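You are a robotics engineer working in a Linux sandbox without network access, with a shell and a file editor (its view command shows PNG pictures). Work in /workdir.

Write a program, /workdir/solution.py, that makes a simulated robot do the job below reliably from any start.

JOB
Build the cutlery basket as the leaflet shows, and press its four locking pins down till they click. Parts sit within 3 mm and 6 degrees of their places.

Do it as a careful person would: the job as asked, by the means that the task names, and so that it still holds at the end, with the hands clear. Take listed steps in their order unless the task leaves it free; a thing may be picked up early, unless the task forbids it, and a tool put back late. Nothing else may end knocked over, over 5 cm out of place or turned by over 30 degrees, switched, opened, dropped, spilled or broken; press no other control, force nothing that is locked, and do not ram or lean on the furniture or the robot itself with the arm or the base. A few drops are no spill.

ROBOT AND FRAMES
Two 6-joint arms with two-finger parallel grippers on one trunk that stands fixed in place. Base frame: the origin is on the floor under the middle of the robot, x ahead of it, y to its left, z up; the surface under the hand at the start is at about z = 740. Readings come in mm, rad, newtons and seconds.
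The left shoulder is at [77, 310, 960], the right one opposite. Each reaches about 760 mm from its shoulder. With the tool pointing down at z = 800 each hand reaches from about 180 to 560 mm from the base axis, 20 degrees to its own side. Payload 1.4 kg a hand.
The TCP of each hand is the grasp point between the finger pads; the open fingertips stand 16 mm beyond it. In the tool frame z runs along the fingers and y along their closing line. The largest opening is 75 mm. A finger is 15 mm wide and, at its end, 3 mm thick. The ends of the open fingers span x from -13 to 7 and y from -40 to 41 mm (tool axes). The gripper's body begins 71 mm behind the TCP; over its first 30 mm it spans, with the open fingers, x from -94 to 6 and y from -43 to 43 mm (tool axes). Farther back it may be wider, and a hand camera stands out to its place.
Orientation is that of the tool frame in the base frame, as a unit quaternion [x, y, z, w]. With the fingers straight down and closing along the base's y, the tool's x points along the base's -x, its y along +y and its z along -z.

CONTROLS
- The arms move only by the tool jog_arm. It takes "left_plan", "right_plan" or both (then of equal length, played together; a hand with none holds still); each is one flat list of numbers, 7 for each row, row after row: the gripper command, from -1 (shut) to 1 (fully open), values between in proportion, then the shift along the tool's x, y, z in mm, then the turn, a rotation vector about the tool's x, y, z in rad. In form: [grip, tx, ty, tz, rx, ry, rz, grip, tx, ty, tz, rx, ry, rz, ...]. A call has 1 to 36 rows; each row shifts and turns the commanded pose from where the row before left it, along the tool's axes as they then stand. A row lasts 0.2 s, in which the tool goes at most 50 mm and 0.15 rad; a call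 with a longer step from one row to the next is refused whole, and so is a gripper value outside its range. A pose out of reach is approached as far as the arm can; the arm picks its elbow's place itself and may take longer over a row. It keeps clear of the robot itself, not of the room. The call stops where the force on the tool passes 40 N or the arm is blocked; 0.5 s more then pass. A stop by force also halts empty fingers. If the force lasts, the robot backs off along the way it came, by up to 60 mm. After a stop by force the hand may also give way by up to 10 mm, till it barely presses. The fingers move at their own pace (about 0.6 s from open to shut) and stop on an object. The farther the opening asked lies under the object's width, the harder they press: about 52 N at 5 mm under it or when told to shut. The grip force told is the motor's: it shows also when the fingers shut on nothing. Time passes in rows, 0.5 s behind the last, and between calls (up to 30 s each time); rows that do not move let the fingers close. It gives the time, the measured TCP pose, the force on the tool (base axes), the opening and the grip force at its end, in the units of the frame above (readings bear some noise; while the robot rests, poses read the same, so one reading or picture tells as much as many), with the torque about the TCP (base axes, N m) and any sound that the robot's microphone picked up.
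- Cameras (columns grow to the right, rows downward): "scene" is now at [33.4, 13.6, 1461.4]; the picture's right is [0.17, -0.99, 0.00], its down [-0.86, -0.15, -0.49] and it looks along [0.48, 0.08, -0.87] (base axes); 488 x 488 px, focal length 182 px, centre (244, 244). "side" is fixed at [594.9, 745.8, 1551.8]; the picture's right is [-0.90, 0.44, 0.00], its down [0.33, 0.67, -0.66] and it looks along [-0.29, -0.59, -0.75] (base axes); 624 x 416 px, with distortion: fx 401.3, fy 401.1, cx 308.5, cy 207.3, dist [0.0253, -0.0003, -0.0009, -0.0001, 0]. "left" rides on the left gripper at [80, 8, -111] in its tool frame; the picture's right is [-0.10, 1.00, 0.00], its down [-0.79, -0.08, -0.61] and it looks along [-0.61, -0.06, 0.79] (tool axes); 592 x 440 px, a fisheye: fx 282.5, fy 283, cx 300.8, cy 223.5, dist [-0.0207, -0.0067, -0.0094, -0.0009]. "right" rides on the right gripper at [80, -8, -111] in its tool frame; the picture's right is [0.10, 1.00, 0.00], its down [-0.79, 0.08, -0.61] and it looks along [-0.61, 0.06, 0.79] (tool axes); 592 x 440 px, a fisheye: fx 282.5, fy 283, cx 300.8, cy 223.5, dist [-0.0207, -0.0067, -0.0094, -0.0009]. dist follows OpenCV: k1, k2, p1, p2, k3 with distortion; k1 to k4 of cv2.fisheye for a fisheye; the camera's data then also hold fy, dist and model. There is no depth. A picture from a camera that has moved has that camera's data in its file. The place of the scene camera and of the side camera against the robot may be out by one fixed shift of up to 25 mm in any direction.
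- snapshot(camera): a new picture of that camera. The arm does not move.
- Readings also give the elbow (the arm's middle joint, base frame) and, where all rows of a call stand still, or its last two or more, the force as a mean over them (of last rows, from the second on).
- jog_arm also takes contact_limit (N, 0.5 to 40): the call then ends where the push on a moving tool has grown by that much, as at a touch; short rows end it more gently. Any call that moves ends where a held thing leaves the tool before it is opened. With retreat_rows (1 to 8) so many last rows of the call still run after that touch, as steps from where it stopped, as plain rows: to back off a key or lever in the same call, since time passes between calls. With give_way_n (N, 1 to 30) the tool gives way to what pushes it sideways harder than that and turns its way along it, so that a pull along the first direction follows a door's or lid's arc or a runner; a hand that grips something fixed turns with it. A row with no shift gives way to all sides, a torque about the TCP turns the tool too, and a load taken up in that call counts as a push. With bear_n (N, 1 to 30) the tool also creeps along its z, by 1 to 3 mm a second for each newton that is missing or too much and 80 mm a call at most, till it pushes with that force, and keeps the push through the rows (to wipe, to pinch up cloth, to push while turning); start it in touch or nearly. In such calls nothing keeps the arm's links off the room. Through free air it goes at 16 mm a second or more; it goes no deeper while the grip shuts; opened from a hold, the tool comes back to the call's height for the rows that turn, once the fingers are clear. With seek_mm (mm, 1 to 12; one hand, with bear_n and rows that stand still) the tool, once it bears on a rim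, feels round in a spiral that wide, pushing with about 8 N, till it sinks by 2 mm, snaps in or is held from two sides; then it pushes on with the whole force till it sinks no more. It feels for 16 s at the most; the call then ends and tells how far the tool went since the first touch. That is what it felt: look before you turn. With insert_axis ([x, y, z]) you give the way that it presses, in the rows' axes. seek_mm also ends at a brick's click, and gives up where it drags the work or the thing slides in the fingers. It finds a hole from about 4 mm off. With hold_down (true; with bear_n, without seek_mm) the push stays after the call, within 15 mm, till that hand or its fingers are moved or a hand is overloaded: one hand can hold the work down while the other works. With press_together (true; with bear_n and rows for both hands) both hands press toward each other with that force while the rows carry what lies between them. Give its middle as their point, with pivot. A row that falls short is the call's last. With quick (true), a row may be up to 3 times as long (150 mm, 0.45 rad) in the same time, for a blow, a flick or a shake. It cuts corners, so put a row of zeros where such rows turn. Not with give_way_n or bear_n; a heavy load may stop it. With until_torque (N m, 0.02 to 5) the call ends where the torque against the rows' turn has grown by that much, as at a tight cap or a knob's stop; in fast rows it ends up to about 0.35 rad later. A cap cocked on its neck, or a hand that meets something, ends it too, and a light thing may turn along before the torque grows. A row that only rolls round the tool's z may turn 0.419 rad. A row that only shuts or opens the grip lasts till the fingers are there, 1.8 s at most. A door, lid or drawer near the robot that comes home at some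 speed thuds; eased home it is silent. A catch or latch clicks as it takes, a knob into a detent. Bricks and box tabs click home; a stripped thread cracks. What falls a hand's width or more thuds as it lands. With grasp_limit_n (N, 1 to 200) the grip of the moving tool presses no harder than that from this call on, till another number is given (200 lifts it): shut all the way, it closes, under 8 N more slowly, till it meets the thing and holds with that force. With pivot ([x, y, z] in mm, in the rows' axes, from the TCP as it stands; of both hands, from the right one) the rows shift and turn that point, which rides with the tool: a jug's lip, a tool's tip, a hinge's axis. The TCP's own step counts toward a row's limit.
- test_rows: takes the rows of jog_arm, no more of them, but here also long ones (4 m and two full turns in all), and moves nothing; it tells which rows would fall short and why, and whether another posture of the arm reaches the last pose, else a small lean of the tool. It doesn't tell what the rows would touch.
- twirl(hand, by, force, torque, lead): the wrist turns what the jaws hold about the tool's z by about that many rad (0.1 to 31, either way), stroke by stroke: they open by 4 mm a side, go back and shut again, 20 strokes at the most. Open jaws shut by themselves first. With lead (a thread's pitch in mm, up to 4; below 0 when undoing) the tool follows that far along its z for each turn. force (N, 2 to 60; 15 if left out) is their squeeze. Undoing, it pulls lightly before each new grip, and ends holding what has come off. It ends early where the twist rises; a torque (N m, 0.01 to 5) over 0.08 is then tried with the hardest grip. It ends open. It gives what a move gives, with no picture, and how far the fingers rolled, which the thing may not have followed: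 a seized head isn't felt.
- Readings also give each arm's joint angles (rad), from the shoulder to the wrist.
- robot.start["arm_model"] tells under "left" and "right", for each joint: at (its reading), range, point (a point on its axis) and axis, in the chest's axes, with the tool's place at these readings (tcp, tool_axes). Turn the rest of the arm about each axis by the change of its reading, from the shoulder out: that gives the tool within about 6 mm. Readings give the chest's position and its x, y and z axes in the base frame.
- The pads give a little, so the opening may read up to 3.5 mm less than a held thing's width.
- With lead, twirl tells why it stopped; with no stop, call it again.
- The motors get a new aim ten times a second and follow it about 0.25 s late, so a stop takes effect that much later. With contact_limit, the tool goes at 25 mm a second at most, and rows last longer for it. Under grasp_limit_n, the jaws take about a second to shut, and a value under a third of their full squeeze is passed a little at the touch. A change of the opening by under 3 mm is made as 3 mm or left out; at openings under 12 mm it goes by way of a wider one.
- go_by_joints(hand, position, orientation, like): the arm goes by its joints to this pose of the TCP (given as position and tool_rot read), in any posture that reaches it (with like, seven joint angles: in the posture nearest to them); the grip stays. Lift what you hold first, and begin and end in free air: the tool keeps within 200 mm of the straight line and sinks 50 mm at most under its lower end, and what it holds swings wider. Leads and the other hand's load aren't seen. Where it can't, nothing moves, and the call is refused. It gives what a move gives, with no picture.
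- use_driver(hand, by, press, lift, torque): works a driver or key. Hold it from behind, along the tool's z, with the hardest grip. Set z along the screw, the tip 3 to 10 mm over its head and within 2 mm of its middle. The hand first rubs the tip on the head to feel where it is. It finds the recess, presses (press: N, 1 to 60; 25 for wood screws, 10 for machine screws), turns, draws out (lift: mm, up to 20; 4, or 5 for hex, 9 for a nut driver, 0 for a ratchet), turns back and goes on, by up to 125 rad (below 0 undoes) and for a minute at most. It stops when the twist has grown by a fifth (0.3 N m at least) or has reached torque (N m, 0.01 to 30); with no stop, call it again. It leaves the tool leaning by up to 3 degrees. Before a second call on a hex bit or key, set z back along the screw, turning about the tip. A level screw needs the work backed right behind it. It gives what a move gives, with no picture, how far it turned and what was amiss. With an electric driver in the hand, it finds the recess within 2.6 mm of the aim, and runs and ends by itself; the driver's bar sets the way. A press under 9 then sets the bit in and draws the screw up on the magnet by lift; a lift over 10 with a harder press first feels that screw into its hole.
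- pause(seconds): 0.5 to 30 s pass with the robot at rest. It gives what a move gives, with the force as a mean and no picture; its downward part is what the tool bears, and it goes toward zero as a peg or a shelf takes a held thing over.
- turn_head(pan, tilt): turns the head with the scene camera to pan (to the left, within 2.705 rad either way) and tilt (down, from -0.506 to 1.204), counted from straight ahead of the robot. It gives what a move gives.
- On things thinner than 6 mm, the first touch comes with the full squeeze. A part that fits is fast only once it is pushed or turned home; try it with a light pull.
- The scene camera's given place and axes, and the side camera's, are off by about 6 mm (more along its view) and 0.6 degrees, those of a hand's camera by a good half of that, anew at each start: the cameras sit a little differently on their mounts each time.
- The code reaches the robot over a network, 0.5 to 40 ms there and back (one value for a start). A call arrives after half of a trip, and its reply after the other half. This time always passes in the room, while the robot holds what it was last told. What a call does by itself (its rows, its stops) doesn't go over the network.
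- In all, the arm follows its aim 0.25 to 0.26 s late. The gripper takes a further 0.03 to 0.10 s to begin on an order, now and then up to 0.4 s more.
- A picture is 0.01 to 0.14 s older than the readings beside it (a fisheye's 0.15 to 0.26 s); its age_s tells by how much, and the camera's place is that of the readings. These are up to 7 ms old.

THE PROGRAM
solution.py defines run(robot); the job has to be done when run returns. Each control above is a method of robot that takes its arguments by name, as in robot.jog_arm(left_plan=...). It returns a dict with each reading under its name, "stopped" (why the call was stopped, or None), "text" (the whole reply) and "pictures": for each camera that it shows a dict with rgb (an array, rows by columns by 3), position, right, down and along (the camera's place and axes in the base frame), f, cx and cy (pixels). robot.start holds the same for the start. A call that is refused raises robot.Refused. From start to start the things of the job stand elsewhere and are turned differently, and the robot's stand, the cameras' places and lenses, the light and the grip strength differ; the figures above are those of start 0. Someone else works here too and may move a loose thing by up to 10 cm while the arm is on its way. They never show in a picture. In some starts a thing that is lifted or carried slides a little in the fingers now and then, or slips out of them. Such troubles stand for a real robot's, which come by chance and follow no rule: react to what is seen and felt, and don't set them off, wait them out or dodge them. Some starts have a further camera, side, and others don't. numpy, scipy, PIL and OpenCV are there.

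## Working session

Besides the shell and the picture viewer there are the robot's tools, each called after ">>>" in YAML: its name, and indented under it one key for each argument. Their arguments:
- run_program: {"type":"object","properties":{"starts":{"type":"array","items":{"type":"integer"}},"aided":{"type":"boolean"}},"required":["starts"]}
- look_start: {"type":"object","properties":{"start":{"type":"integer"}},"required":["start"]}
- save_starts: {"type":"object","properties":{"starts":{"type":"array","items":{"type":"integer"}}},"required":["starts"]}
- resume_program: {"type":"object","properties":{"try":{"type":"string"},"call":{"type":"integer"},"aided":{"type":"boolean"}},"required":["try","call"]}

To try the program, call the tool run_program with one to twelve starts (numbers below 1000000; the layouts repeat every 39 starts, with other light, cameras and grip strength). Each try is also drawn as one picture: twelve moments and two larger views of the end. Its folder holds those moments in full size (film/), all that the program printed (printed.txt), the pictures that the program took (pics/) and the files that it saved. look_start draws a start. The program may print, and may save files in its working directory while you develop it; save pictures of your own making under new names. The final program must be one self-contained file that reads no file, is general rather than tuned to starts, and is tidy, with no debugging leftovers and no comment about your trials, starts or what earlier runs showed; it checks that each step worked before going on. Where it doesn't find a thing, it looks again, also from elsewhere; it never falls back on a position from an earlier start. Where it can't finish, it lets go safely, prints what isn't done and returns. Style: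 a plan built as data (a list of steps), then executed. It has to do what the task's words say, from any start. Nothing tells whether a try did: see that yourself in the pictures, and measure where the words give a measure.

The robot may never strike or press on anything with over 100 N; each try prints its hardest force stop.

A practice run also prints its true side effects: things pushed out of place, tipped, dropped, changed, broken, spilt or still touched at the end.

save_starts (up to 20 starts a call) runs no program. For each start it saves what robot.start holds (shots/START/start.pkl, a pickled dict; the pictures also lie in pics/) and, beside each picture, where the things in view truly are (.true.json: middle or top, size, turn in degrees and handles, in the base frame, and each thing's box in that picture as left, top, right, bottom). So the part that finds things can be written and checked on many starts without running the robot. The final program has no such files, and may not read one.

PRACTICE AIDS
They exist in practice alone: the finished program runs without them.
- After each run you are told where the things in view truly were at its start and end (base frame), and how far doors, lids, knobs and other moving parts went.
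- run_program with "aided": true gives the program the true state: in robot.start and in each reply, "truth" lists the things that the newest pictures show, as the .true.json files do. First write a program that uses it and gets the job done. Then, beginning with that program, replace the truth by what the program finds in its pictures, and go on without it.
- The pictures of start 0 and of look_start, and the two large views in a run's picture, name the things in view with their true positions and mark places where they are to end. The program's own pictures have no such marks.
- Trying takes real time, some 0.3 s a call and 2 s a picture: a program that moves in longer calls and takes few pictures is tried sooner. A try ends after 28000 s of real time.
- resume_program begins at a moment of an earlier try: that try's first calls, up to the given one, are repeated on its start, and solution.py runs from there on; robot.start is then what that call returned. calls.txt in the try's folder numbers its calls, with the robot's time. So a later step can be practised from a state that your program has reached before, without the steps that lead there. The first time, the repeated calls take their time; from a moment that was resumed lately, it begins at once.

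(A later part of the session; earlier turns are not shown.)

>>> run_program:
  starts: [90,91,92,93,94,95,96,97,98,99,100,101]
  aided: true

```text
start 90: the program ran to its end; ended at 1454 s after 809 calls; force stops 0; side effects: none; picture: runs/026_start90/film.png
truly, at the start (base frame, mm): cutlery basket middle [407.0, 78.0, 775.0], turned -87.0 degrees; long divider middle [377.0, 353.0, 782.0], turned -1.0 degrees; long divider middle [376.0, 308.0, 782.0], turned -1.0 degrees; short divider middle [380.0, 488.0, 782.0], turned -1.0 degrees; short divider middle [379.0, 443.0, 782.0], turned -1.0 degrees; short divider middle [378.0, 398.0, 782.0], turned -1.0 degrees; top rail middle [381.0, -238.0, 751.0], turned -1.0 degrees; corner post middle [306.0, -209.0, 784.0], turned -91.0 degrees; corner post middle [356.0, -210.0, 784.0], turned -91.0 degrees; corner post middle [582.0, -308.0, 751.0], turned -126.0 degrees; corner post middle [586.0, -110.0, 763.0], turned -77.0 degrees; locking pin middle [306.0, -265.0, 797.0], turned -91.0 degrees; locking pin middle [355.0, -266.0, 797.0], turned -91.0 degrees; locking pin middle [405.0, -267.0, 797.0], turned -91.0 degrees; locking pin middle [457.0, -266.0, 797.0], turned -91.0 degrees; rail tray middle [381.0, -238.0, 762.0], turned -91.0 degrees
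truly, at the end (base frame, mm): cutlery basket middle [335.0, 61.0, 775.0], turned -89.0 degrees; long divider middle [302.0, 60.0, 783.0], turned -89.0 degrees; long divider middle [368.0, 62.0, 783.0], turned -89.0 degrees; short divider middle [334.0, 128.0, 783.0], turned 1.0 degrees; short divider middle [336.0, 61.0, 783.0], turned 1.0 degrees; short divider middle [337.0, -6.0, 783.0], turned 1.0 degrees; top rail middle [335.0, 60.0, 862.0], turned 91.0 degrees; corner post middle [424.0, 188.0, 832.0], turned -27.0 degrees; corner post middle [242.0, 184.0, 832.0], turned -68.0 degrees; corner post middle [429.0, -64.0, 832.0], turned -6.0 degrees; corner post middle [247.0, -68.0, 832.0], turned -66.0 degrees; locking pin middle [424.0, 188.0, 835.0], turned -43.0 degrees; locking pin middle [429.0, -64.0, 836.0], turned -45.0 degrees; locking pin middle [247.0, -67.0, 835.0], turned -165.0 degrees; locking pin middle [242.0, 185.0, 835.0], turned -107.0 degrees; divider tray middle [378.0, 398.0, 752.0], turned -91.0 degrees
Setback: the left arm can't reach the seat of the post
Setback: the pin isn't where it was
Setback: the right arm can't reach its goal
Setback: the right arm can't reach the seat of the pin
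Setback: the pin isn't where it was
Setback: the pin isn't where it was
The basket is built and its four pins are locked.
1453.8 300 2922

start 91: the program ran to its end; ended at 1266 s after 759 calls; force stops 0; side effects: none; picture: runs/026_start91/film.png
truly, at the start (base frame, mm): cutlery basket middle [378.0, 70.0, 775.0], turned 176.0 degrees; long divider middle [321.0, 325.0, 782.0], turned -2.0 degrees; long divider middle [320.0, 280.0, 782.0], turned -2.0 degrees; short divider middle [326.0, 460.0, 782.0], turned -2.0 degrees; short divider middle [324.0, 415.0, 782.0], turned -2.0 degrees; short divider middle [323.0, 370.0, 782.0], turned -2.0 degrees; top rail middle [335.0, -240.0, 751.0], turned 0.0 degrees; corner post middle [260.0, -213.0, 784.0], turned -90.0 degrees; corner post middle [310.0, -213.0, 784.0], turned -90.0 degrees; corner post middle [353.0, -96.0, 775.0], turned -148.0 degrees; corner post middle [420.0, -72.0, 751.0], turned -149.0 degrees; locking pin middle [261.0, -269.0, 797.0], turned -90.0 degrees; locking pin middle [310.0, -269.0, 797.0], turned -90.0 degrees; locking pin middle [360.0, -269.0, 797.0], turned -90.0 degrees; locking pin middle [411.0, -267.0, 797.0], turned -90.0 degrees; rail tray middle [335.0, -240.0, 762.0], turned -90.0 degrees
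truly, at the end (base frame, mm): cutlery basket middle [378.0, 70.0, 775.0], turned 176.0 degrees; long divider middle [380.0, 103.0, 783.0], turned -4.0 degrees; long divider middle [375.0, 37.0, 783.0], turned -4.0 degrees; short divider middle [310.0, 74.0, 783.0], turned -94.0 degrees; short divider middle [377.0, 70.0, 783.0], turned -94.0 degrees; short divider middle [444.0, 65.0, 783.0], turned -94.0 degrees; top rail middle [377.0, 70.0, 862.0], turned -4.0 degrees; corner post middle [509.0, 152.0, 832.0], turned -25.0 degrees; corner post middle [497.0, -29.0, 832.0], turned -50.0 degrees; corner post middle [258.0, 169.0, 832.0], turned -128.0 degrees; corner post middle [246.0, -13.0, 832.0], turned -71.0 degrees; locking pin middle [509.0, 152.0, 835.0], turned -35.0 degrees; locking pin middle [246.0, -13.0, 835.0], turned -49.0 degrees; locking pin middle [258.0, 169.0, 835.0], turned -49.0 degrees; locking pin middle [497.0, -29.0, 835.0], turned -78.0 degrees; divider tray middle [323.0, 370.0, 752.0], turned -92.0 degrees
The basket is built and its four pins are locked.
1266.0 299 2763

start 92: the program ran to its end; ended at 1277 s after 709 calls; force stops 0; side effects: none; picture: runs/026_start92/film.png
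truly, at the start (base frame, mm): cutlery basket middle [387.0, -67.0, 775.0], turned 3.0 degrees; long divider middle [371.0, 204.0, 782.0], turned 2.0 degrees; long divider middle [372.0, 159.0, 782.0], turned 2.0 degrees; short divider middle [365.0, 339.0, 782.0], turned 2.0 degrees; short divider middle [367.0, 294.0, 782.0], turned 2.0 degrees; short divider middle [369.0, 249.0, 782.0], turned 2.0 degrees; top rail middle [378.0, -395.0, 751.0], turned 6.0 degrees; corner post middle [301.0, -377.0, 784.0], turned -84.0 degrees; corner post middle [365.0, -243.0, 751.0], turned 115.0 degrees; corner post middle [400.0, -365.0, 784.0], turned -84.0 degrees; corner post middle [570.0, -277.0, 763.0], turned -78.0 degrees; locking pin middle [308.0, -432.0, 797.0], turned -84.0 degrees; locking pin middle [357.0, -426.0, 797.0], turned -84.0 degrees; locking pin middle [406.0, -421.0, 797.0], turned -84.0 degrees; locking pin middle [457.0, -413.0, 797.0], turned -84.0 degrees; divider tray middle [369.0, 249.0, 752.0], turned -88.0 degrees
truly, at the end (base frame, mm): cutlery basket middle [386.0, -67.0, 775.0], turned 3.0 degrees; long divider middle [385.0, -34.0, 783.0], turned 3.0 degrees; long divider middle [389.0, -100.0, 783.0], turned 3.0 degrees; short divider middle [320.0, -72.0, 783.0], turned -87.0 degrees; short divider middle [386.0, -67.0, 783.0], turned -86.0 degrees; short divider middle [453.0, -63.0, 783.0], turned -87.0 degrees; top rail middle [386.0, -68.0, 862.0], turned 3.0 degrees; corner post middle [255.0, 16.0, 832.0], turned -57.0 degrees; corner post middle [507.0, 31.0, 832.0], turned -60.0 degrees; corner post middle [518.0, -151.0, 832.0], turned -65.0 degrees; corner post middle [266.0, -166.0, 832.0], turned -20.0 degrees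; locking pin middle [255.0, 16.0, 835.0], turned -7.0 degrees; locking pin middle [266.0, -165.0, 835.0], turned -19.0 degrees; locking pin middle [518.0, -151.0, 836.0], turned -42.0 degrees; locking pin middle [507.0, 31.0, 835.0], turned -41.0 degrees; rail tray middle [378.0, -394.0, 762.0], turned -84.0 degrees
Setback: the right arm fell short of its aim
Setback: the post isn't where it was
Setback: the left arm was stopped in row 8 (left hand): the held thing left the tool; the commanded pose is now the measured one
The basket is built and its four pins are locked.
1277.0 258 2640

start 93: the program ran to its end; ended at 1219 s after 714 calls; force stops 0; side effects: none; picture: runs/026_start93/film.png
truly, at the start (base frame, mm): cutlery basket middle [493.0, 15.0, 775.0], turned -1.0 degrees; long divider middle [489.0, 337.0, 782.0], turned -9.0 degrees; long divider middle [483.0, 292.0, 782.0], turned -9.0 degrees; short divider middle [510.0, 470.0, 782.0], turned -9.0 degrees; short divider middle [503.0, 426.0, 782.0], turned -9.0 degrees; short divider middle [496.0, 381.0, 782.0], turned -9.0 degrees; top rail middle [486.0, -279.0, 751.0], turned 0.0 degrees; corner post middle [411.0, -253.0, 784.0], turned -90.0 degrees; corner post middle [461.0, -252.0, 784.0], turned -90.0 degrees; corner post middle [511.0, -252.0, 784.0], turned -90.0 degrees; corner post middle [687.0, -162.0, 766.0], turned -176.0 degrees; locking pin middle [412.0, -308.0, 797.0], turned -90.0 degrees; locking pin middle [461.0, -308.0, 797.0], turned -90.0 degrees; locking pin middle [511.0, -308.0, 797.0], turned -90.0 degrees; locking pin middle [562.0, -306.0, 797.0], turned -90.0 degrees; rail tray middle [486.0, -279.0, 762.0], turned -90.0 degrees
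truly, at the end (base frame, mm): cutlery basket middle [407.0, 19.0, 775.0], turned -91.0 degrees; long divider middle [374.0, 19.0, 783.0], turned -91.0 degrees; long divider middle [440.0, 18.0, 783.0], turned -91.0 degrees; short divider middle [406.0, -48.0, 783.0], turned -1.0 degrees; short divider middle [406.0, 19.0, 783.0], turned -1.0 degrees; short divider middle [407.0, 85.0, 783.0], turned -1.0 degrees; top rail middle [406.0, 18.0, 862.0], turned 89.0 degrees; corner post middle [317.0, 145.0, 832.0], turned -100.0 degrees; corner post middle [497.0, -108.0, 832.0], turned -107.0 degrees; corner post middle [499.0, 143.0, 832.0], turned -26.0 degrees; corner post middle [314.0, -106.0, 832.0], turned 112.0 degrees; locking pin middle [315.0, -106.0, 835.0], turned -45.0 degrees; locking pin middle [497.0, -108.0, 836.0], turned -75.0 degrees; locking pin middle [499.0, 144.0, 835.0], turned -46.0 degrees; locking pin middle [317.0, 146.0, 835.0], turned -16.0 degrees; divider tray middle [496.0, 381.0, 752.0], turned -99.0 degrees
The basket is built and its four pins are locked.
1219.4 278 2691

start 94: the program ran to its end; ended at 1275 s after 746 calls; force stops 0; side effects: none; picture: runs/026_start94/film.png
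truly, at the start (base frame, mm): cutlery basket middle [484.0, -115.0, 775.0], turned 157.0 degrees; long divider middle [509.0, 166.0, 782.0], turned 1.0 degrees; long divider middle [510.0, 121.0, 782.0], turned 1.0 degrees; short divider middle [506.0, 301.0, 782.0], turned 1.0 degrees; short divider middle [507.0, 256.0, 782.0], turned 1.0 degrees; short divider middle [508.0, 211.0, 782.0], turned 1.0 degrees; top rail middle [494.0, -476.0, 751.0], turned 3.0 degrees; corner post middle [418.0, -453.0, 784.0], turned -87.0 degrees; corner post middle [421.0, -308.0, 751.0], turned -3.0 degrees; corner post middle [461.0, -297.0, 775.0], turned -92.0 degrees; corner post middle [568.0, -446.0, 784.0], turned -87.0 degrees; locking pin middle [421.0, -508.0, 797.0], turned -87.0 degrees; locking pin middle [471.0, -506.0, 797.0], turned -87.0 degrees; locking pin middle [520.0, -503.0, 797.0], turned -87.0 degrees; locking pin middle [572.0, -500.0, 797.0], turned -87.0 degrees; divider tray middle [508.0, 211.0, 752.0], turned -89.0 degrees
truly, at the end (base frame, mm): cutlery basket middle [424.0, -86.0, 775.0], turned -90.0 degrees; long divider middle [457.0, -86.0, 783.0], turned -90.0 degrees; long divider middle [390.0, -86.0, 783.0], turned -90.0 degrees; short divider middle [423.0, -19.0, 783.0], turned 0.0 degrees; short divider middle [424.0, -153.0, 783.0], turned 0.0 degrees; short divider middle [423.0, -86.0, 783.0], turned 0.0 degrees; top rail middle [423.0, -86.0, 862.0], turned 90.0 degrees; corner post middle [514.0, 40.0, 832.0], turned 12.0 degrees; corner post middle [333.0, -213.0, 832.0], turned -53.0 degrees; corner post middle [516.0, -211.0, 832.0], turned -49.0 degrees; corner post middle [332.0, 39.0, 832.0], turned 25.0 degrees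; locking pin middle [516.0, -212.0, 835.0], turned -44.0 degrees; locking pin middle [334.0, -213.0, 835.0], turned -45.0 degrees; locking pin middle [514.0, 40.0, 835.0], turned -29.0 degrees; locking pin middle [332.0, 39.0, 835.0], turned 16.0 degrees; rail tray middle [494.0, -476.0, 762.0], turned -87.0 degrees
The basket is built and its four pins are locked.
1275.5 292 2820

start 95: the program ran to its end; ended at 965 s after 563 calls; force stops 0; side effects: none; picture: runs/026_start95/film.png
truly, at the start (base frame, mm): cutlery basket middle [405.0, -125.0, 775.0], turned -90.0 degrees; long divider middle [373.0, 124.0, 782.0], turned 1.0 degrees; long divider middle [373.0, 79.0, 782.0], turned 1.0 degrees; short divider middle [371.0, 259.0, 782.0], turned 1.0 degrees; short divider middle [372.0, 214.0, 782.0], turned 1.0 degrees; short divider middle [372.0, 169.0, 782.0], turned 1.0 degrees; top rail middle [382.0, -446.0, 751.0], turned 4.0 degrees; corner post middle [305.0, -425.0, 784.0], turned -86.0 degrees; corner post middle [355.0, -421.0, 784.0], turned -86.0 degrees; corner post middle [502.0, -283.0, 782.0], turned 48.0 degrees; corner post middle [454.0, -413.0, 784.0], turned -86.0 degrees; locking pin middle [310.0, -480.0, 797.0], turned -86.0 degrees; locking pin middle [359.0, -476.0, 797.0], turned -86.0 degrees; locking pin middle [409.0, -472.0, 797.0], turned -86.0 degrees; locking pin middle [460.0, -467.0, 797.0], turned -86.0 degrees; rail tray middle [382.0, -446.0, 762.0], turned -86.0 degrees
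truly, at the end (base frame, mm): cutlery basket middle [362.0, -95.0, 775.0], turned -180.0 degrees; long divider middle [362.0, -62.0, 783.0], turned 0.0 degrees; long divider middle [362.0, -128.0, 783.0], turned 0.0 degrees; short divider middle [295.0, -95.0, 783.0], turned -90.0 degrees; short divider middle [362.0, -95.0, 783.0], turned -90.0 degrees; short divider middle [429.0, -94.0, 783.0], turned -90.0 degrees; top rail middle [362.0, -95.0, 862.0], turned 0.0 degrees; corner post middle [236.0, -4.0, 832.0], turned -73.0 degrees; corner post middle [237.0, -187.0, 832.0], turned -83.0 degrees; corner post middle [489.0, -185.0, 832.0], turned -146.0 degrees; corner post middle [488.0, -3.0, 832.0], turned 10.0 degrees; locking pin middle [237.0, -186.0, 835.0], turned 0.0 degrees; locking pin middle [488.0, -185.0, 835.0], turned -45.0 degrees; locking pin middle [236.0, -4.0, 835.0], turned 15.0 degrees; locking pin middle [488.0, -3.0, 836.0], turned -30.0 degrees; rail tray middle [382.0, -446.0, 762.0], turned -86.0 degrees
The basket is built and its four pins are locked.
964.6 204 2089

start 96: the program ran to its end; ended at 1296 s after 750 calls; force stops 0; side effects: none; picture: runs/026_start96/film.png
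truly, at the start (base frame, mm): cutlery basket middle [565.0, -124.0, 775.0], turned 87.0 degrees; long divider middle [494.0, 165.0, 782.0], turned 3.0 degrees; long divider middle [496.0, 120.0, 782.0], turned 3.0 degrees; short divider middle [487.0, 300.0, 782.0], turned 3.0 degrees; short divider middle [489.0, 255.0, 782.0], turned 3.0 degrees; short divider middle [492.0, 210.0, 782.0], turned 3.0 degrees; top rail middle [491.0, -468.0, 751.0], turned 9.0 degrees; corner post middle [413.0, -453.0, 784.0], turned -81.0 degrees; corner post middle [687.0, -395.0, 759.0], turned -149.0 degrees; corner post middle [676.0, -319.0, 751.0], turned -66.0 degrees; corner post middle [561.0, -430.0, 784.0], turned -81.0 degrees; locking pin middle [422.0, -508.0, 797.0], turned -81.0 degrees; locking pin middle [471.0, -500.0, 797.0], turned -81.0 degrees; locking pin middle [520.0, -492.0, 797.0], turned -81.0 degrees; locking pin middle [571.0, -483.0, 797.0], turned -81.0 degrees; divider tray middle [492.0, 210.0, 752.0], turned -87.0 degrees
truly, at the end (base frame, mm): cutlery basket middle [403.0, -95.0, 775.0], turned 90.0 degrees; long divider middle [436.0, -95.0, 783.0], turned -90.0 degrees; long divider middle [370.0, -95.0, 783.0], turned -90.0 degrees; short divider middle [404.0, -27.0, 783.0], turned 0.0 degrees; short divider middle [404.0, -94.0, 783.0], turned 0.0 degrees; short divider middle [403.0, -162.0, 783.0], turned 0.0 degrees; top rail middle [404.0, -96.0, 862.0], turned 90.0 degrees; corner post middle [313.0, 32.0, 832.0], turned -68.0 degrees; corner post middle [495.0, 31.0, 832.0], turned -158.0 degrees; corner post middle [494.0, -221.0, 832.0], turned -23.0 degrees; corner post middle [312.0, -220.0, 832.0], turned 43.0 degrees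; locking pin middle [494.0, -221.0, 835.0], turned -31.0 degrees; locking pin middle [313.0, 32.0, 835.0], turned -15.0 degrees; locking pin middle [495.0, 31.0, 835.0], turned -15.0 degrees; locking pin middle [312.0, -220.0, 835.0], turned 56.0 degrees; rail tray middle [491.0, -469.0, 762.0], turned -81.0 degrees
Setback: the right arm was stopped in row 11 (right hand): the held thing left the tool; the commanded pose is now the measured one
The basket is built and its four pins are locked.
1296.3 289 2753

start 97: the program ran to its end; ended at 1083 s after 638 calls; force stops 0; side effects: none; picture: runs/026_start97/film.png
truly, at the start (base frame, mm): cutlery basket middle [387.0, 89.0, 775.0], turned -174.0 degrees; long divider middle [328.0, 358.0, 782.0], turned 1.0 degrees; long divider middle [329.0, 313.0, 782.0], turned 1.0 degrees; short divider middle [326.0, 493.0, 782.0], turned 1.0 degrees; short divider middle [327.0, 448.0, 782.0], turned 1.0 degrees; short divider middle [328.0, 403.0, 782.0], turned 1.0 degrees; top rail middle [318.0, -266.0, 751.0], turned 2.0 degrees; corner post middle [241.0, -243.0, 784.0], turned -88.0 degrees; corner post middle [498.0, -167.0, 775.0], turned -169.0 degrees; corner post middle [512.0, -228.0, 775.0], turned 28.0 degrees; corner post middle [450.0, -78.0, 775.0], turned -134.0 degrees; locking pin middle [244.0, -295.0, 797.0], turned -87.0 degrees; locking pin middle [295.0, -296.0, 797.0], turned -88.0 degrees; locking pin middle [344.0, -294.0, 797.0], turned -88.0 degrees; locking pin middle [394.0, -290.0, 797.0], turned -87.0 degrees; divider tray middle [328.0, 403.0, 752.0], turned -89.0 degrees
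truly, at the end (base frame, mm): cutlery basket middle [387.0, 88.0, 775.0], turned -174.0 degrees; long divider middle [384.0, 121.0, 783.0], turned 6.0 degrees; long divider middle [390.0, 56.0, 783.0], turned 6.0 degrees; short divider middle [453.0, 95.0, 783.0], turned -84.0 degrees; short divider middle [321.0, 81.0, 783.0], turned -84.0 degrees; short divider middle [387.0, 88.0, 783.0], turned -84.0 degrees; top rail middle [388.0, 88.0, 862.0], turned 6.0 degrees; corner post middle [253.0, 166.0, 832.0], turned -157.0 degrees; corner post middle [504.0, 191.0, 832.0], turned -90.0 degrees; corner post middle [271.0, -14.0, 832.0], turned 119.0 degrees; corner post middle [521.0, 10.0, 832.0], turned -17.0 degrees; locking pin middle [253.0, 167.0, 835.0], turned -99.0 degrees; locking pin middle [504.0, 191.0, 835.0], turned -39.0 degrees; locking pin middle [271.0, -14.0, 835.0], turned -40.0 degrees; locking pin middle [521.0, 10.0, 835.0], turned -54.0 degrees; divider tray middle [328.0, 403.0, 752.0], turned -89.0 degrees
The basket is built and its four pins are locked.
1083.2 235 2422

start 98: the program ran to its end; ended at 1140 s after 679 calls; force stops 0; side effects: none; picture: runs/026_start98/film.png
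truly, at the start (base frame, mm): cutlery basket middle [404.0, -81.0, 775.0], turned -95.0 degrees; long divider middle [356.0, 222.0, 782.0], turned 4.0 degrees; long divider middle [359.0, 177.0, 782.0], turned 4.0 degrees; short divider middle [347.0, 357.0, 782.0], turned 4.0 degrees; short divider middle [350.0, 312.0, 782.0], turned 4.0 degrees; short divider middle [353.0, 267.0, 782.0], turned 4.0 degrees; top rail middle [323.0, -386.0, 751.0], turned -2.0 degrees; corner post middle [248.0, -357.0, 784.0], turned -92.0 degrees; corner post middle [298.0, -358.0, 784.0], turned -92.0 degrees; corner post middle [537.0, -387.0, 751.0], turned 89.0 degrees; corner post middle [509.0, -291.0, 775.0], turned -166.0 degrees; locking pin middle [248.0, -413.0, 797.0], turned -92.0 degrees; locking pin middle [297.0, -414.0, 797.0], turned -92.0 degrees; locking pin middle [347.0, -415.0, 797.0], turned -92.0 degrees; locking pin middle [398.0, -415.0, 797.0], turned -92.0 degrees; rail tray middle [323.0, -386.0, 762.0], turned -92.0 degrees
truly, at the end (base frame, mm): 
The basket is built and its four pins are locked.
1140.5 264 2579

start 99: the program ran to its end; ended at 1138 s after 660 calls; force stops 0; side effects: none; picture: runs/026_start99/film.png
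truly, at the start (base frame, mm): cutlery basket middle [467.0, -112.0, 775.0], turned 169.0 degrees; long divider middle [452.0, 174.0, 782.0], turned 3.0 degrees; long divider middle [455.0, 129.0, 782.0], turned 3.0 degrees; short divider middle [445.0, 309.0, 782.0], turned 3.0 degrees; short divider middle [448.0, 264.0, 782.0], turned 3.0 degrees; short divider middle [450.0, 219.0, 782.0], turned 3.0 degrees; top rail middle [433.0, -447.0, 751.0], turned 1.0 degrees; corner post middle [358.0, -421.0, 784.0], turned -89.0 degrees; corner post middle [473.0, -298.0, 775.0], turned -176.0 degrees; corner post middle [458.0, -420.0, 784.0], turned -89.0 degrees; corner post middle [525.0, -297.0, 775.0], turned 19.0 degrees; locking pin middle [359.0, -477.0, 797.0], turned -89.0 degrees; locking pin middle [408.0, -476.0, 797.0], turned -89.0 degrees; locking pin middle [458.0, -476.0, 797.0], turned -89.0 degrees; locking pin middle [507.0, -474.0, 797.0], turned -89.0 degrees; divider tray middle [450.0, 219.0, 752.0], turned -87.0 degrees
truly, at the end (base frame, mm): cutlery basket middle [391.0, -51.0, 775.0], turned 180.0 degrees; long divider middle [391.0, -18.0, 783.0], turned 0.0 degrees; long divider middle [391.0, -84.0, 783.0], turned 0.0 degrees; short divider middle [458.0, -51.0, 783.0], turned -90.0 degrees; short divider middle [391.0, -51.0, 783.0], turned -90.0 degrees; short divider middle [324.0, -50.0, 783.0], turned -90.0 degrees; top rail middle [391.0, -50.0, 862.0], turned 0.0 degrees; corner post middle [266.0, 40.0, 832.0], turned -67.0 degrees; corner post middle [517.0, -142.0, 832.0], turned -157.0 degrees; corner post middle [517.0, 40.0, 832.0], turned -46.0 degrees; corner post middle [265.0, -141.0, 832.0], turned 122.0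 degrees; locking pin middle [265.0, 40.0, 835.0], turned 19.0 degrees; locking pin middle [265.0, -142.0, 835.0], turned -15.0 degrees; locking pin middle [517.0, 40.0, 835.0], turned -30.0 degrees; locking pin middle [517.0, -142.0, 835.0], turned -45.0 degrees; rail tray middle [433.0, -447.0, 762.0], turned -89.0 degrees
Setback: the basket isn't found
The basket is built and its four pins are locked.
1137.7 243 2409

start 100: the program ran to its end; ended at 1144 s after 648 calls; force stops 0; side effects: none; picture: runs/026_start100/film.png
truly, at the start (base frame, mm): cutlery basket middle [438.0, -66.0, 775.0], turned 16.0 degrees; long divider middle [425.0, 239.0, 782.0], turned 1.0 degrees; long divider middle [426.0, 194.0, 782.0], turned 1.0 degrees; short divider middle [422.0, 374.0, 782.0], turned 1.0 degrees; short divider middle [423.0, 329.0, 782.0], turned 1.0 degrees; short divider middle [424.0, 284.0, 782.0], turned 1.0 degrees; top rail middle [435.0, -390.0, 751.0], turned 0.0 degrees; corner post middle [360.0, -363.0, 784.0], turned -90.0 degrees; corner post middle [410.0, -363.0, 784.0], turned -90.0 degrees; corner post middle [437.0, -219.0, 751.0], turned 0.0 degrees; corner post middle [516.0, -219.0, 751.0], turned 12.0 degrees; locking pin middle [360.0, -419.0, 797.0], turned -90.0 degrees; locking pin middle [410.0, -419.0, 797.0], turned -90.0 degrees; locking pin middle [460.0, -419.0, 797.0], turned -90.0 degrees; locking pin middle [511.0, -417.0, 797.0], turned -90.0 degrees; divider tray middle [424.0, 284.0, 752.0], turned -89.0 degrees
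truly, at the end (base frame, mm): cutlery basket middle [348.0, -9.0, 775.0], turned 91.0 degrees; long divider middle [381.0, -8.0, 783.0], turned -89.0 degrees; long divider middle [315.0, -9.0, 783.0], turned -89.0 degrees; short divider middle [347.0, 58.0, 783.0], turned 1.0 degrees; short divider middle [348.0, -76.0, 783.0], turned 1.0 degrees; short divider middle [347.0, -9.0, 783.0], turned 1.0 degrees; top rail middle [348.0, -9.0, 862.0], turned 91.0 degrees; corner post middle [259.0, -137.0, 832.0], turned -89.0 degrees; corner post middle [438.0, 118.0, 832.0], turned -54.0 degrees; corner post middle [441.0, -134.0, 832.0], turned 54.0 degrees; corner post middle [256.0, 116.0, 832.0], turned -66.0 degrees; locking pin middle [259.0, -136.0, 835.0], turned -14.0 degrees; locking pin middle [441.0, -134.0, 835.0], turned -44.0 degrees; locking pin middle [256.0, 116.0, 835.0], turned -1.0 degrees; locking pin middle [438.0, 118.0, 835.0], turned -29.0 degrees; rail tray middle [435.0, -390.0, 762.0], turned -90.0 degrees
The basket is built and its four pins are locked.
1144.1 232 2490

start 101: the program ran to its end; ended at 1278 s after 762 calls; force stops 0; side effects: none; picture: runs/026_start101/film.png
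truly, at the start (base frame, mm): cutlery basket middle [510.0, -54.0, 775.0], turned -76.0 degrees; long divider middle [562.0, 222.0, 782.0], turned 1.0 degrees; long divider middle [563.0, 177.0, 782.0], turned 1.0 degrees; short divider middle [560.0, 357.0, 782.0], turned 1.0 degrees; short divider middle [560.0, 312.0, 782.0], turned 1.0 degrees; short divider middle [561.0, 267.0, 782.0], turned 1.0 degrees; top rail middle [540.0, -401.0, 751.0], turned 3.0 degrees; corner post middle [464.0, -378.0, 784.0], turned -87.0 degrees; corner post middle [514.0, -376.0, 784.0], turned -87.0 degrees; corner post middle [664.0, -247.0, 775.0], turned 70.0 degrees; corner post middle [668.0, -373.0, 769.0], turned -86.0 degrees; locking pin middle [467.0, -434.0, 797.0], turned -87.0 degrees; locking pin middle [517.0, -431.0, 797.0], turned -87.0 degrees; locking pin middle [566.0, -429.0, 797.0], turned -87.0 degrees; locking pin middle [618.0, -424.0, 797.0], turned -87.0 degrees; divider tray middle [561.0, 267.0, 752.0], turned -89.0 degrees
truly, at the end (base frame, mm): cutlery basket middle [463.0, -20.0, 775.0], turned -89.0 degrees; long divider middle [495.0, -19.0, 783.0], turned -89.0 degrees; long divider middle [429.0, -20.0, 783.0], turned -89.0 degrees; short divider middle [461.0, 48.0, 783.0], turned 1.0 degrees; short divider middle [464.0, -87.0, 783.0], turned 1.0 degrees; short divider middle [462.0, -19.0, 783.0], turned 1.0 degrees; top rail middle [463.0, -19.0, 862.0], turned 91.0 degrees; corner post middle [375.0, -148.0, 832.0], turned -89.0 degrees; corner post middle [557.0, -143.0, 832.0], turned -58.0 degrees; corner post middle [551.0, 108.0, 832.0], turned 114.0 degrees; corner post middle [369.0, 104.0, 832.0], turned 57.0 degrees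; locking pin middle [556.0, -143.0, 835.0], turned -44.0 degrees; locking pin middle [374.0, -148.0, 835.0], turned -29.0 degrees; locking pin middle [369.0, 104.0, 835.0], turned -29.0 degrees; locking pin middle [551.0, 108.0, 835.0], turned -29.0 degrees; rail tray middle [540.0, -401.0, 762.0], turned -87.0 degrees
The basket is built and its four pins are locked.
1278.2 300 2788
```

View /workdir/runs/026_start98/film.png

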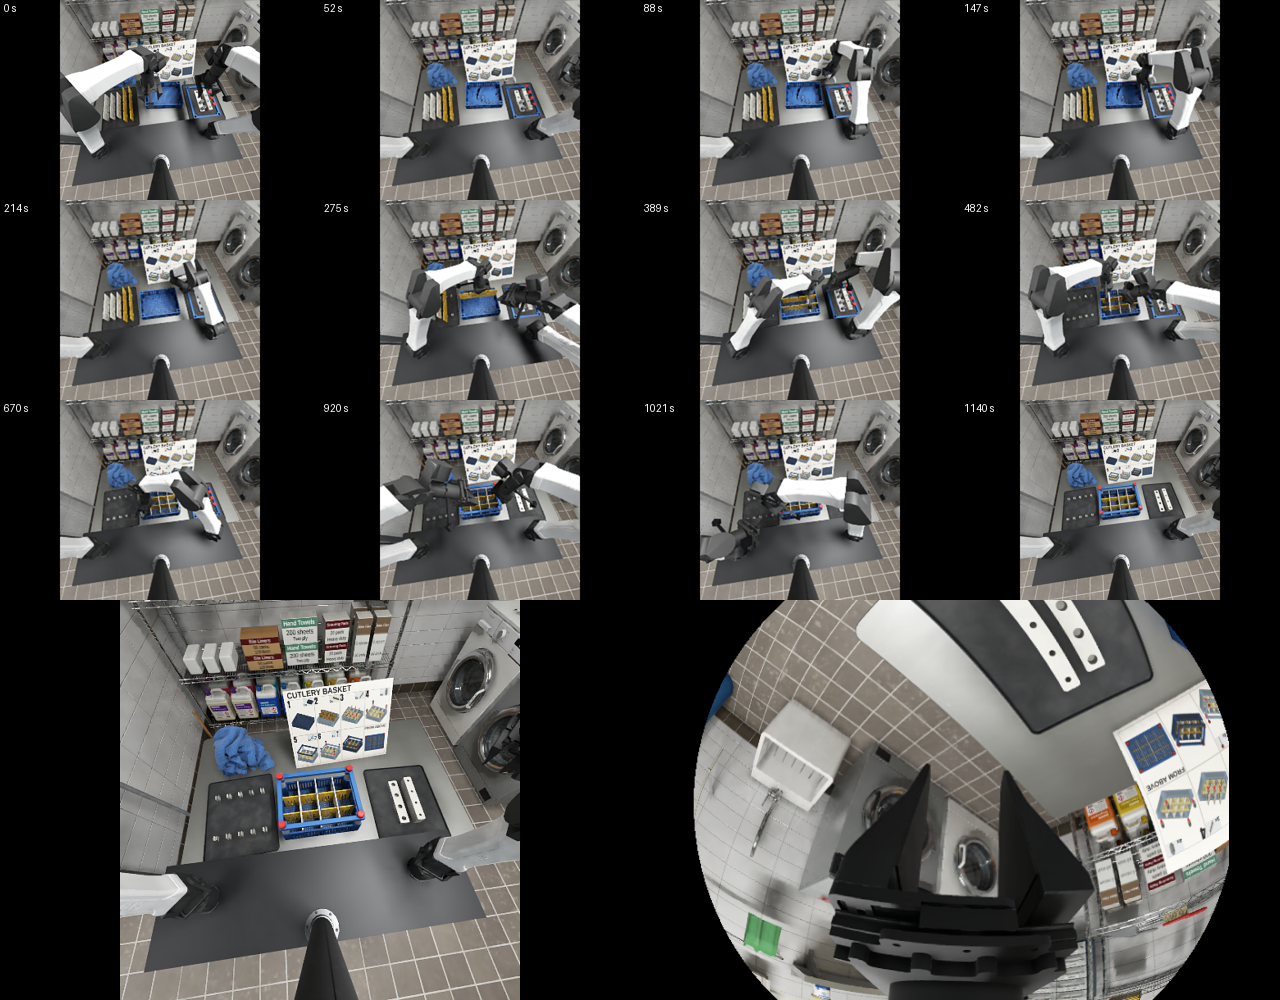

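```bash
cd /workdir/runs; for s in 90 92; do echo "=== $s"; grep -E "PRINT|TAKE|FIT|PASS|PRESS|TRUEMOVE|TEXT|POSTS|SEEK|FOUND" 026_start$s/log.txt | cut -c1-170 | head -80; done; head -40 026_start99/log.txt | cut -c1-200; for s in 90 91 92 93 94 95 96 97 98 99 100 101; do echo -n "$s:"; grep -c "heard: snap" 026_start$s/log.txt; done
```

```text
=== 90
[90|37] POSTS [([306.0, -210.0, 784.0], 0), ([356.0, -211.0, 784.0], 0), ([582.0, -309.0, 751.0], 88), ([590.0, -111.0, 763.0], 61)]
[90|37] TAKE post right cost 15.9 at [ 582.3 -309.3  750.9] tool z [0.49, -0.37, -0.79] phi 50 grip [ 7.3  0.  20. ] 32 q [0.1 0.9 1.6 0.2 2.  0.6]
[139|48] FIT post seat [ 456.4 -212.7  783.9] rail tray
[164|63] TAKE basket left cost 2.1 at [406.4  76.8 739.9] tool z [-0.0, 0.0, -1.0] phi 0 grip [-135.7   -3.    58. ] 36 q [0.2 0.7 1.7 0.8 1.6 0.3]
[206|74]   TRUEMOVE cutlery basket [407.  78. 775.] [333.  76. 790.]
[212|78]   TRUEMOVE cutlery basket [333.  76. 790.] [336.  62. 775.]
[212|78] TAKE post right cost 20.0 at [ 591.3 -109.3  758. ] tool z [0.57, -0.04, -0.82] phi -90 grip [-12.   0.  -3.] 32 q [0.4 1.  1.2 0.3 1.8 0.4]
[245|88] FIT post seat [509.5  -1.6 751.4] None
[276|109] TAKE post left cost 12.1 at [511.6  -1.3 749.7] tool z [-0.01, -0.5, -0.87] phi -60 grip [-11.9   0.   19.4] 42 q [0.3 1.1 1.2 0.7 1.1 1.9]
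[298|117] FIT post seat [ 405.5 -212.2  783.8] rail tray
[298|117] PRINT Setback: the left arm can't reach the seat of the post
[300|120] FIT post seat [ 405.5 -212.2  783.8] rail tray
[329|138] TAKE long divider left cost 1.6 at [375.7 306.9 744. ] tool z [0.26, -0.01, -0.96] phi -15 grip [-4.5  0.  59. ] 24.0 q [-0.   0.4  2.2  0.4  1.6 -0. ]
[346|145] FIT long divider seat [368.5  61.8 744.4] basket
[379|170] TAKE long divider left cost 1.4 at [376.2 351.8 744.1] tool z [0.0, -0.0, -1.0] phi 0 grip [-3.  0. 60.] 24.0 q [-0.1  0.6  1.8  0.8  1.6 -0.2]
[400|178] FIT long divider seat [302.1  60.8 744.3] basket
[430|200] TAKE short divider left cost 2.7 at [376.8 396.8 744.7] tool z [0.26, -0.01, -0.96] phi -15 grip [55.5  0.  59. ] 24.0 q [-0.2  0.6  1.8  0.6  1.5 -0.3]
[451|208] FIT short divider seat [335.9  -6.1 744.3] basket
[479|227] TAKE short divider left cost 2.7 at [377.8 441.7 745.2] tool z [0.26, -0.01, -0.96] phi -15 grip [55.5  0.  59. ] 24.0 q [-0.3  0.6  1.7  0.6  1.5 -0.4]
[500|235] FIT short divider seat [335.2  61.4 744.6] basket
[527|254] TAKE short divider left cost 2.6 at [379.2 486.8 745.6] tool z [0.26, -0.01, -0.96] phi -15 grip [55.5  0.  59. ] 24.0 q [-0.4  0.7  1.6  0.7  1.5 -0.5]
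[548|262] FIT short divider seat [334.6 129.  744.8] basket
[575|281] TAKE post right cost 2.4 at [ 456.4 -212.5  785.6] tool z [0.15, 0.21, -0.97] phi -15 grip [-3.4  0.  11.2] 42 q [ 0.2  0.6  1.7  0.6  1.4 -0.8]
[597|289] FIT post seat [427.2 -63.3 833.6] basket
[618|305] TAKE post left cost 2.8 at [ 304.2 -210.1  785.5] tool z [0.12, -0.48, -0.87] phi -30 grip [-3.6  0.  10.2] 42 q [ 1.1  1.   1.   0.6  1.5 -0.2]
[643|313] FIT post seat [424.2 188.1 834.2] basket
[666|329] TAKE post right cost 2.1 at [ 404.3 -213.6  784.1] tool z [-0.02, 0.02, -1.0] phi 0 grip [-3.  0. 12.] 42 q [ 0.3  0.7  1.7  0.8  1.5 -0.2]
[687|337] FIT post seat [245.3 -66.1 833.6] basket
[705|351] TAKE post right cost 3.8 at [ 355.4 -211.7  785.5] tool z [0.14, 0.48, -0.87] phi -30 grip [-3.6  0.  16.2] 42 q [ 0.2  0.3  2.3  0.4  1.1 -1.1]
[720|358] FIT post seat [243.5 186.3 834.3] basket
[746|376] TAKE rail right cost 3.4 at [ 379.6 -239.2  744.1] tool z [-0.0, 0.0, -1.0] phi 0 grip [-3.  97.2 18. ] 32 q [0.4 0.8 1.7 0.7 1.5 0.4]
[766|385] FIT rail seat [335.1  61.3 857.2] basket
[803|416] TAKE pin right cost 1.9 at [ 404.2 -266.5  749.3] tool z [0.35, 0.03, -0.94] phi -20 grip [-4.9  0.  94.6] 40 q [0.1 0.3 2.1 0.5 1.6 0.1]
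[826|426] FIT pin seat [426.8 -64.2 798.6] basket
[882|473] PRINT Setback: the pin isn't where it was
[886|477] SEEK pin [427.3 -64.5 793.5]
[916|492] POSTS [([304.0, -265.0, 749.0], 2), ([355.0, -266.0, 749.0], 2), ([402.0, -138.0, 747.0], 71), ([454.0, -269.0, 749.0], 2)]
[916|492] FOUND pin [ 402.8 -137.7  744.8]
[916|492] TAKE pin right cost 1.9 at [ 454.2 -268.8  749.4] tool z [0.31, -0.01, -0.95] phi -20 grip [-4.9  0.  94.6] 40 q [0.1 0.5 1.8 0.6 1.6 0.1]
[939|499] FIT pin seat [427.5 -64.5 798.2] basket
[955|509] PRINT Setback: the right arm can't reach its goal
[958|512] FIT pin seat [427.8 -64.5 798.1] basket
[958|512] PRINT Setback: the right arm can't reach the seat of the pin
[962|516] FIT pin seat [ 454.5 -269.5  749.2] rail tray
[993|535] PRINT Setback: the pin isn't where it was
[997|539] SEEK pin [ 454.7 -269.9  769.8]
[1026|553] POSTS [([304.0, -265.0, 749.0], 2), ([355.0, -266.0, 749.0], 2), ([401.0, -136.0, 745.0], 70), ([400.0, -137.0, 745.0], 69)]
[1026|553] FOUND pin [ 400.2 -135.4  742.7]
[1026|553] TAKE pin right cost 1.9 at [ 354.8 -266.3  749.2] tool z [0.34, 0.03, -0.94] phi -20 grip [-4.9  0.  94.6] 40 q [0.1 0.1 2.3 0.4 1.6 0.1]
[1049|562] FIT pin seat [427.2 -64.5 798.2] basket
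[1106|612] TAKE pin left cost 3.6 at [ 304.  -265.6  749. ] tool z [0.36, -0.65, -0.67] phi -50 grip [-6.5  0.  91.6] 40 q [1.2 0.9 1.2 0.2 1.7 0.1]
[1128|622] FIT pin seat [425.1 187.1 799. ] basket
[1167|651] TAKE pin right cost 6.3 at [ 401.  -137.3  745.5] tool z [0.17, 0.62, -0.77] phi 30 grip [  2.9   0.  101. ] 40 q [ 0.   0.4  2.3  0.2  0.9 -1.3]
[1188|659] FIT pin seat [245.5 -67.5 798.4] basket
[1228|688] TAKE pin right cost 7.9 at [ 401.3 -137.2  746.2] tool z [0.16, 0.48, -0.86] phi 40 grip [  4.8   0.  100.4] 40 q [ 0.1  0.4  2.2  0.3  1.1 -1.2]
[1241|691] PRINT Setback: the pin isn't where it was
[1245|695] SEEK pin [ 401.3 -137.2  746.2]
[1269|709] POSTS [([424.0, 188.0, 800.0], 0), ([428.0, -64.0, 805.0], 0), ([246.0, -67.0, 799.0], 1), ([600.0, -252.0, 757.0], 90)]
[1269|709] FOUND pin [ 600.8 -252.1  756.8]
[1269|709] TAKE pin right cost 8.8 at [ 600.8 -252.1  756.8] tool z [0.62, -0.2, -0.76] phi 50 grip [ 6.5  0.  99.4] 40 q [ 0.3  0.7  2.  -0.1  1.9  0.5]
[1292|716] FIT pin seat [241.5 185.2 799.1] basket
[1338|754] PRESS pin [428.8 -67.1 805.1] 17.1
[1356|762]   TEXT heard: snap
[1361|766] PRESS pin [423.3 186.8 799.3] 10.4
[1379|774]   TEXT heard: snap
[1384|778] PRESS pin [246.5 -68.9 798.4] 10.2
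[1402|786]   TEXT heard: snap
[1407|790] PRESS pin [241.6 183.1 794.1] 4.9
[1424|797]   TEXT heard: snap
[1454|809] PRINT The basket is built and its four pins are locked.
[1454|809] PRINT 1453.8 300 2922
=== 92
[95|38] POSTS [([301.0, -376.0, 784.0], 0), ([402.0, -364.0, 784.0], 0), ([366.0, -241.0, 748.0], 89), ([574.0, -274.0, 760.0], 61)]
[95|38] TAKE post right cost 17.2 at [ 574.2 -274.3  760.5] tool z [0.69, 0.1, -0.72] phi 75 grip [10.8  0.  16. ] 32 q [ 0.   0.7  2.  -0.4  1.5 -0.1]
[146|49] FIT post seat [ 278.  -468.6  765.5] rail tray
[172|64] TAKE post right cost 10.2 at [ 278.1 -467.7  764.2] tool z [0.3, 0.24, -0.92] phi 50 grip [ 7.3  0.  26. ] 32 q [-0.9  0.3  2.3  0.4  1.2 -0.9]
[189|71] FIT post seat [ 353.7 -369.4  783.8] rail tray
[216|87] TAKE post right cost 13.9 at [ 366.6 -241.4  752. ] tool z [0.38, 0.17, -0.91] phi 65 grip [ 9.6  0.  23.8] 42 q [ 0.2  0.3  2.6 -0.2  1.5 -0.2]
[250|96] FIT post seat [ 347.9 -316.4  765.6] rail tray
[277|113]   TEXT right hand out of reach, approached as far as the arm can: row 1 (row 1: the arm can't take that pose from this posture; short by 0.0 mm and 0.052 rad)
[278|114] PRINT Setback: the right arm fell short of its aim
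[283|119] TAKE post right cost 4.7 at [ 352.5 -317.6  778.6] tool z [0.06, -0.41, -0.91] phi 40 grip [-1.   0.  13.5] 42 q [0.1 0.3 2.3 0.4 2.  1.6]
[287|121] PRINT Setback: the post isn't where it was
[290|125] SEEK post [ 352.5 -317.7  778.7]
[298|129] FOUND post [ 351.4 -316.3  768.2]
[298|129] TAKE post right cost 6.8 at [ 351.4 -316.3  768.2] tool z [0.04, -0.39, -0.92] phi -50 grip [-8.1  0.  18.8] 42 q [ 0.4  0.5  2.3  0.4  2.  -1.2]
[318|138] FIT post seat [ 451.8 -357.4  784. ] rail tray
[351|159] TAKE long divider left cost 2.7 at [370.6 159.3 746.4] tool z [0.49, 0.02, -0.87] phi -30 grip [ 6.4  0.  57.7] 24.0 q [0.5 0.3 2.3 0.1 1.8 0.5]
[377|169] FIT long divider seat [388.6 -99.  744.2] basket
[408|191] TAKE long divider left cost 1.6 at [369.2 205.  744.2] tool z [0.26, 0.01, -0.96] phi -15 grip [-4.5  0.  59. ] 24.0 q [0.3 0.3 2.2 0.3 1.6 0.4]
[428|199] FIT long divider seat [384.2 -32.8 744.3] basket
[464|230] TAKE short divider left cost 4.1 at [368.  249.7 745. ] tool z [0.5, 0.02, -0.87] phi -30 grip [-5.6  0.  57.7] 24.0 q [ 0.2  0.1  2.5 -0.1  1.7  0.2]
[484|238]   TEXT stopped in row 8 (left hand): the held thing left the tool; the commanded pose is now the measured one
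[484|238] PRINT Setback: the left arm was stopped in row 8 (left hand): the held thing left the tool; the commanded pose is now the measured one
[489|243] SEEK short divider [368.1 250.7 790.5]
[506|251] FOUND short divider [371.1 250.2 745.8]
[506|251] TAKE short divider left cost 3.3 at [371.1 250.2 745.8] tool z [0.5, 0.02, -0.87] phi -30 grip [-5.6  0.  57.7] 24.0 q [ 0.2  0.2  2.5 -0.   1.7  0.2]
[523|260] FIT short divider seat [453.9 -62.  744.5] basket
[564|291] TAKE short divider left cost 2.5 at [366.9 294.5 745.4] tool z [0.26, 0.01, -0.97] phi -15 grip [-16.5   0.   59. ] 24.0 q [0.  0.2 2.3 0.3 1.6 0.1]
[588|301] FIT short divider seat [387.6 -66.8 744.7] basket
[618|323] TAKE short divider left cost 2.5 at [365.2 339.6 745.5] tool z [0.26, 0.01, -0.97] phi -15 grip [-16.5   0.   59. ] 24.0 q [-0.1  0.2  2.3  0.3  1.5 -0.1]
[638|331] FIT short divider seat [320.5 -70.8 744.9] basket
[671|356] TAKE post right cost 2.6 at [ 402.5 -364.1  785.5] tool z [0.26, 0.03, -0.97] phi -15 grip [-3.4  0.  11.2] 42 q [-0.2  0.4  2.1  0.3  1.5 -0.3]
[698|366] FIT post seat [ 519.4 -149.2  833.7] basket
[720|382] TAKE post right cost 3.0 at [ 451.7 -357.8  785.6] tool z [0.19, -0.47, -0.86] phi -30 grip [-3.6  0.  10.2] 42 q [-0.   0.5  2.   0.4  2.1  1.1]
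[736|389] FIT post seat [508.1  32.4 834. ] basket
[770|411] TAKE post right cost 2.0 at [ 353.5 -371.1  785.5] tool z [0.0, -0.0, -1.0] phi 0 grip [-3.  0. 12.] 42 q [-0.1  0.4  2.1  0.6  1.6 -0.8]
[789|420] FIT post seat [ 267.8 -165.3  834.2] basket
[811|436] TAKE post right cost 2.2 at [ 302.7 -375.4  785.7] tool z [-0.0, -0.0, -1.0] phi 0 grip [-3.  0. 12.] 42 q [-0.2  0.3  2.3  0.5  1.6 -0.8]
[825|443] FIT post seat [255.7  16.3 834.3] basket
[856|465] TAKE rail right cost 3.0 at [ 380.5 -393.6  744. ] tool z [-0.0, 0.0, -1.0] phi 0 grip [ -3.  -97.2  18. ] 32 q [-0.5  0.8  1.7  0.6  1.6 -0.6]
[873|472] FIT rail seat [387.7 -66.9 857.3] basket
[906|497] TAKE pin right cost 1.9 at [ 410.4 -418.7  748.3] tool z [0.31, -0.11, -0.95] phi -20 grip [-4.9  0.  94.6] 40 q [-0.4  0.3  2.   0.4  1.6  0.1]
[929|507] FIT pin seat [ 520.1 -148.4  798. ] basket
[967|536] TAKE pin right cost 2.9 at [ 459.7 -414.4  749.9] tool z [0.61, -0.11, -0.78] phi -40 grip [-6.2  0.  92.7] 40 q [-0.3  0.3  2.2 -0.1  1.5 -0.1]
[989|544] FIT pin seat [508.7  32.5 798.2] basket
[1025|573] TAKE pin right cost 1.7 at [ 360.6 -423.3  748.4] tool z [0.14, -0.03, -0.99] phi -10 grip [-4.   0.  95.4] 40 q [-0.4  0.3  2.   0.6  1.6  0. ]
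[1048|583] FIT pin seat [ 269.2 -165.1  798.5] basket
[1084|612] TAKE pin right cost 1.7 at [ 311.1 -429.4  747.7] tool z [0.16, -0.03, -0.99] phi -10 grip [-4.   0.  95.4] 40 q [-0.5  0.2  2.2  0.6  1.5 -0.1]
[1107|622] FIT pin seat [257.8  16.2 799.2] basket
[1148|651] PRESS pin [ 520.2 -149.1  795.5] 7.6
[1171|660]   TEXT heard: snap
[1175|664] PRESS pin [509.2  32.  802.7] 14.4
[1197|673]   TEXT heard: snap
[1202|677] PRESS pin [ 269.3 -165.4  799.4] 10.6
[1221|685]   TEXT heard: snap
[1225|689] PRESS pin [257.1  16.8 808.1] 18.8
[1247|698]   TEXT heard: snap
[1277|709] PRINT The basket is built and its four pins are locked.
[1277|709] PRINT 1277.0 258 2640
[9|5]   v1 r  
[12|7]   v2 r  
[16|9]   v3 r  
[18|11]   v4 r  
[31|15]   v5 l  
[34|17]   v6 l  
[37|19]   v7 l  
[37|19]   discover basket False [760. 292. 740.]
[37|19] PRINT Setback: the basket isn't found
[39|20]   grip 75.0 74.9
[41|22]   grip 75.0 74.9
[50|28]   v8 r  
[54|30]   v9 r  
[58|32]   v10 r  
[61|34]   v11 r  
[69|37]   v12 l  
[72|39]   v13 l  
[75|41]   v14 l  
[75|41]   discover basket True [ 465.8 -107.7  740. ]
[75|41]   discover rail True [ 431.7 -448.6  744. ]
[75|41]   discover long divider True [452.3 174.1 744. ]
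[75|41]   discover leaflet True [ 650.4 -187.4  751. ]
[93|44]   v15 r pi:38/0.94(2.1) 
[96|46]   v16 r pi:39/0.93(1.5) 
[96|46]   rack 0.72 [-0.2  0.3  2.1]
[96|46]   rack 0.2 [ 0.2 -0.9  2.3]
[96|46]   rack 0.67 [0.5 0.3 2. ]
[96|46]   rack 0.2 [1.8 0.5 6. ]
[100|48]   v17 r  
[103|50]   v18 r  
[106|52]   v19 r  
[108|54]   v20 r pi:38/0.96(2.2) 
[111|56]   v21 r  
[111|56]   loose [(0.93, [527.0, -297.0, 775.0]), (0.92, [475.0, -298.0, 775.0]), (0.44, [299.0, -567.0, 753.0]), (0.41, [587.0, -541.0, 762.0]), (0.41, [283.0, -481.0, 782.0])]
[111|56] POSTS [([358.0, -422.0, 784.0], 0), ([460.0, -421.0, 784.0], 0), ([527.0, -297.0, 775.0], 0), ([475.0, -298.0, 775.0], 1)]
[111|56] TAKE post right cost 2.6 at [ 475.4 -297.8  774.8] tool z [0.25, -0.01, -0.97] phi -15 grip [-3.4  0.  11.2] 42 q [ 0.   0.6  1.8  0.4  1.6 -0.1]
[132|58]   v22 r ba:153/0.29! ra:185/0.86(3.2) po:60/0.77(1.8) po:75/0.86 t-e [ 0.4  0.8 -1.7] tilt 0
[135|59]   run 0 [ 0.2  0.3 -0.3] 
[135|60]   v23 r ba:137/0.30! po:75/0.84 t-e [ 0.5  0.9 -1.9] tilt 0
[139|61]   run 22 [0.9 1.  0.8] 
90:4
91:4
92:4
93:4
94:4
95:4
96:4
97:4
98:4
99:4
100:4
101:4
```

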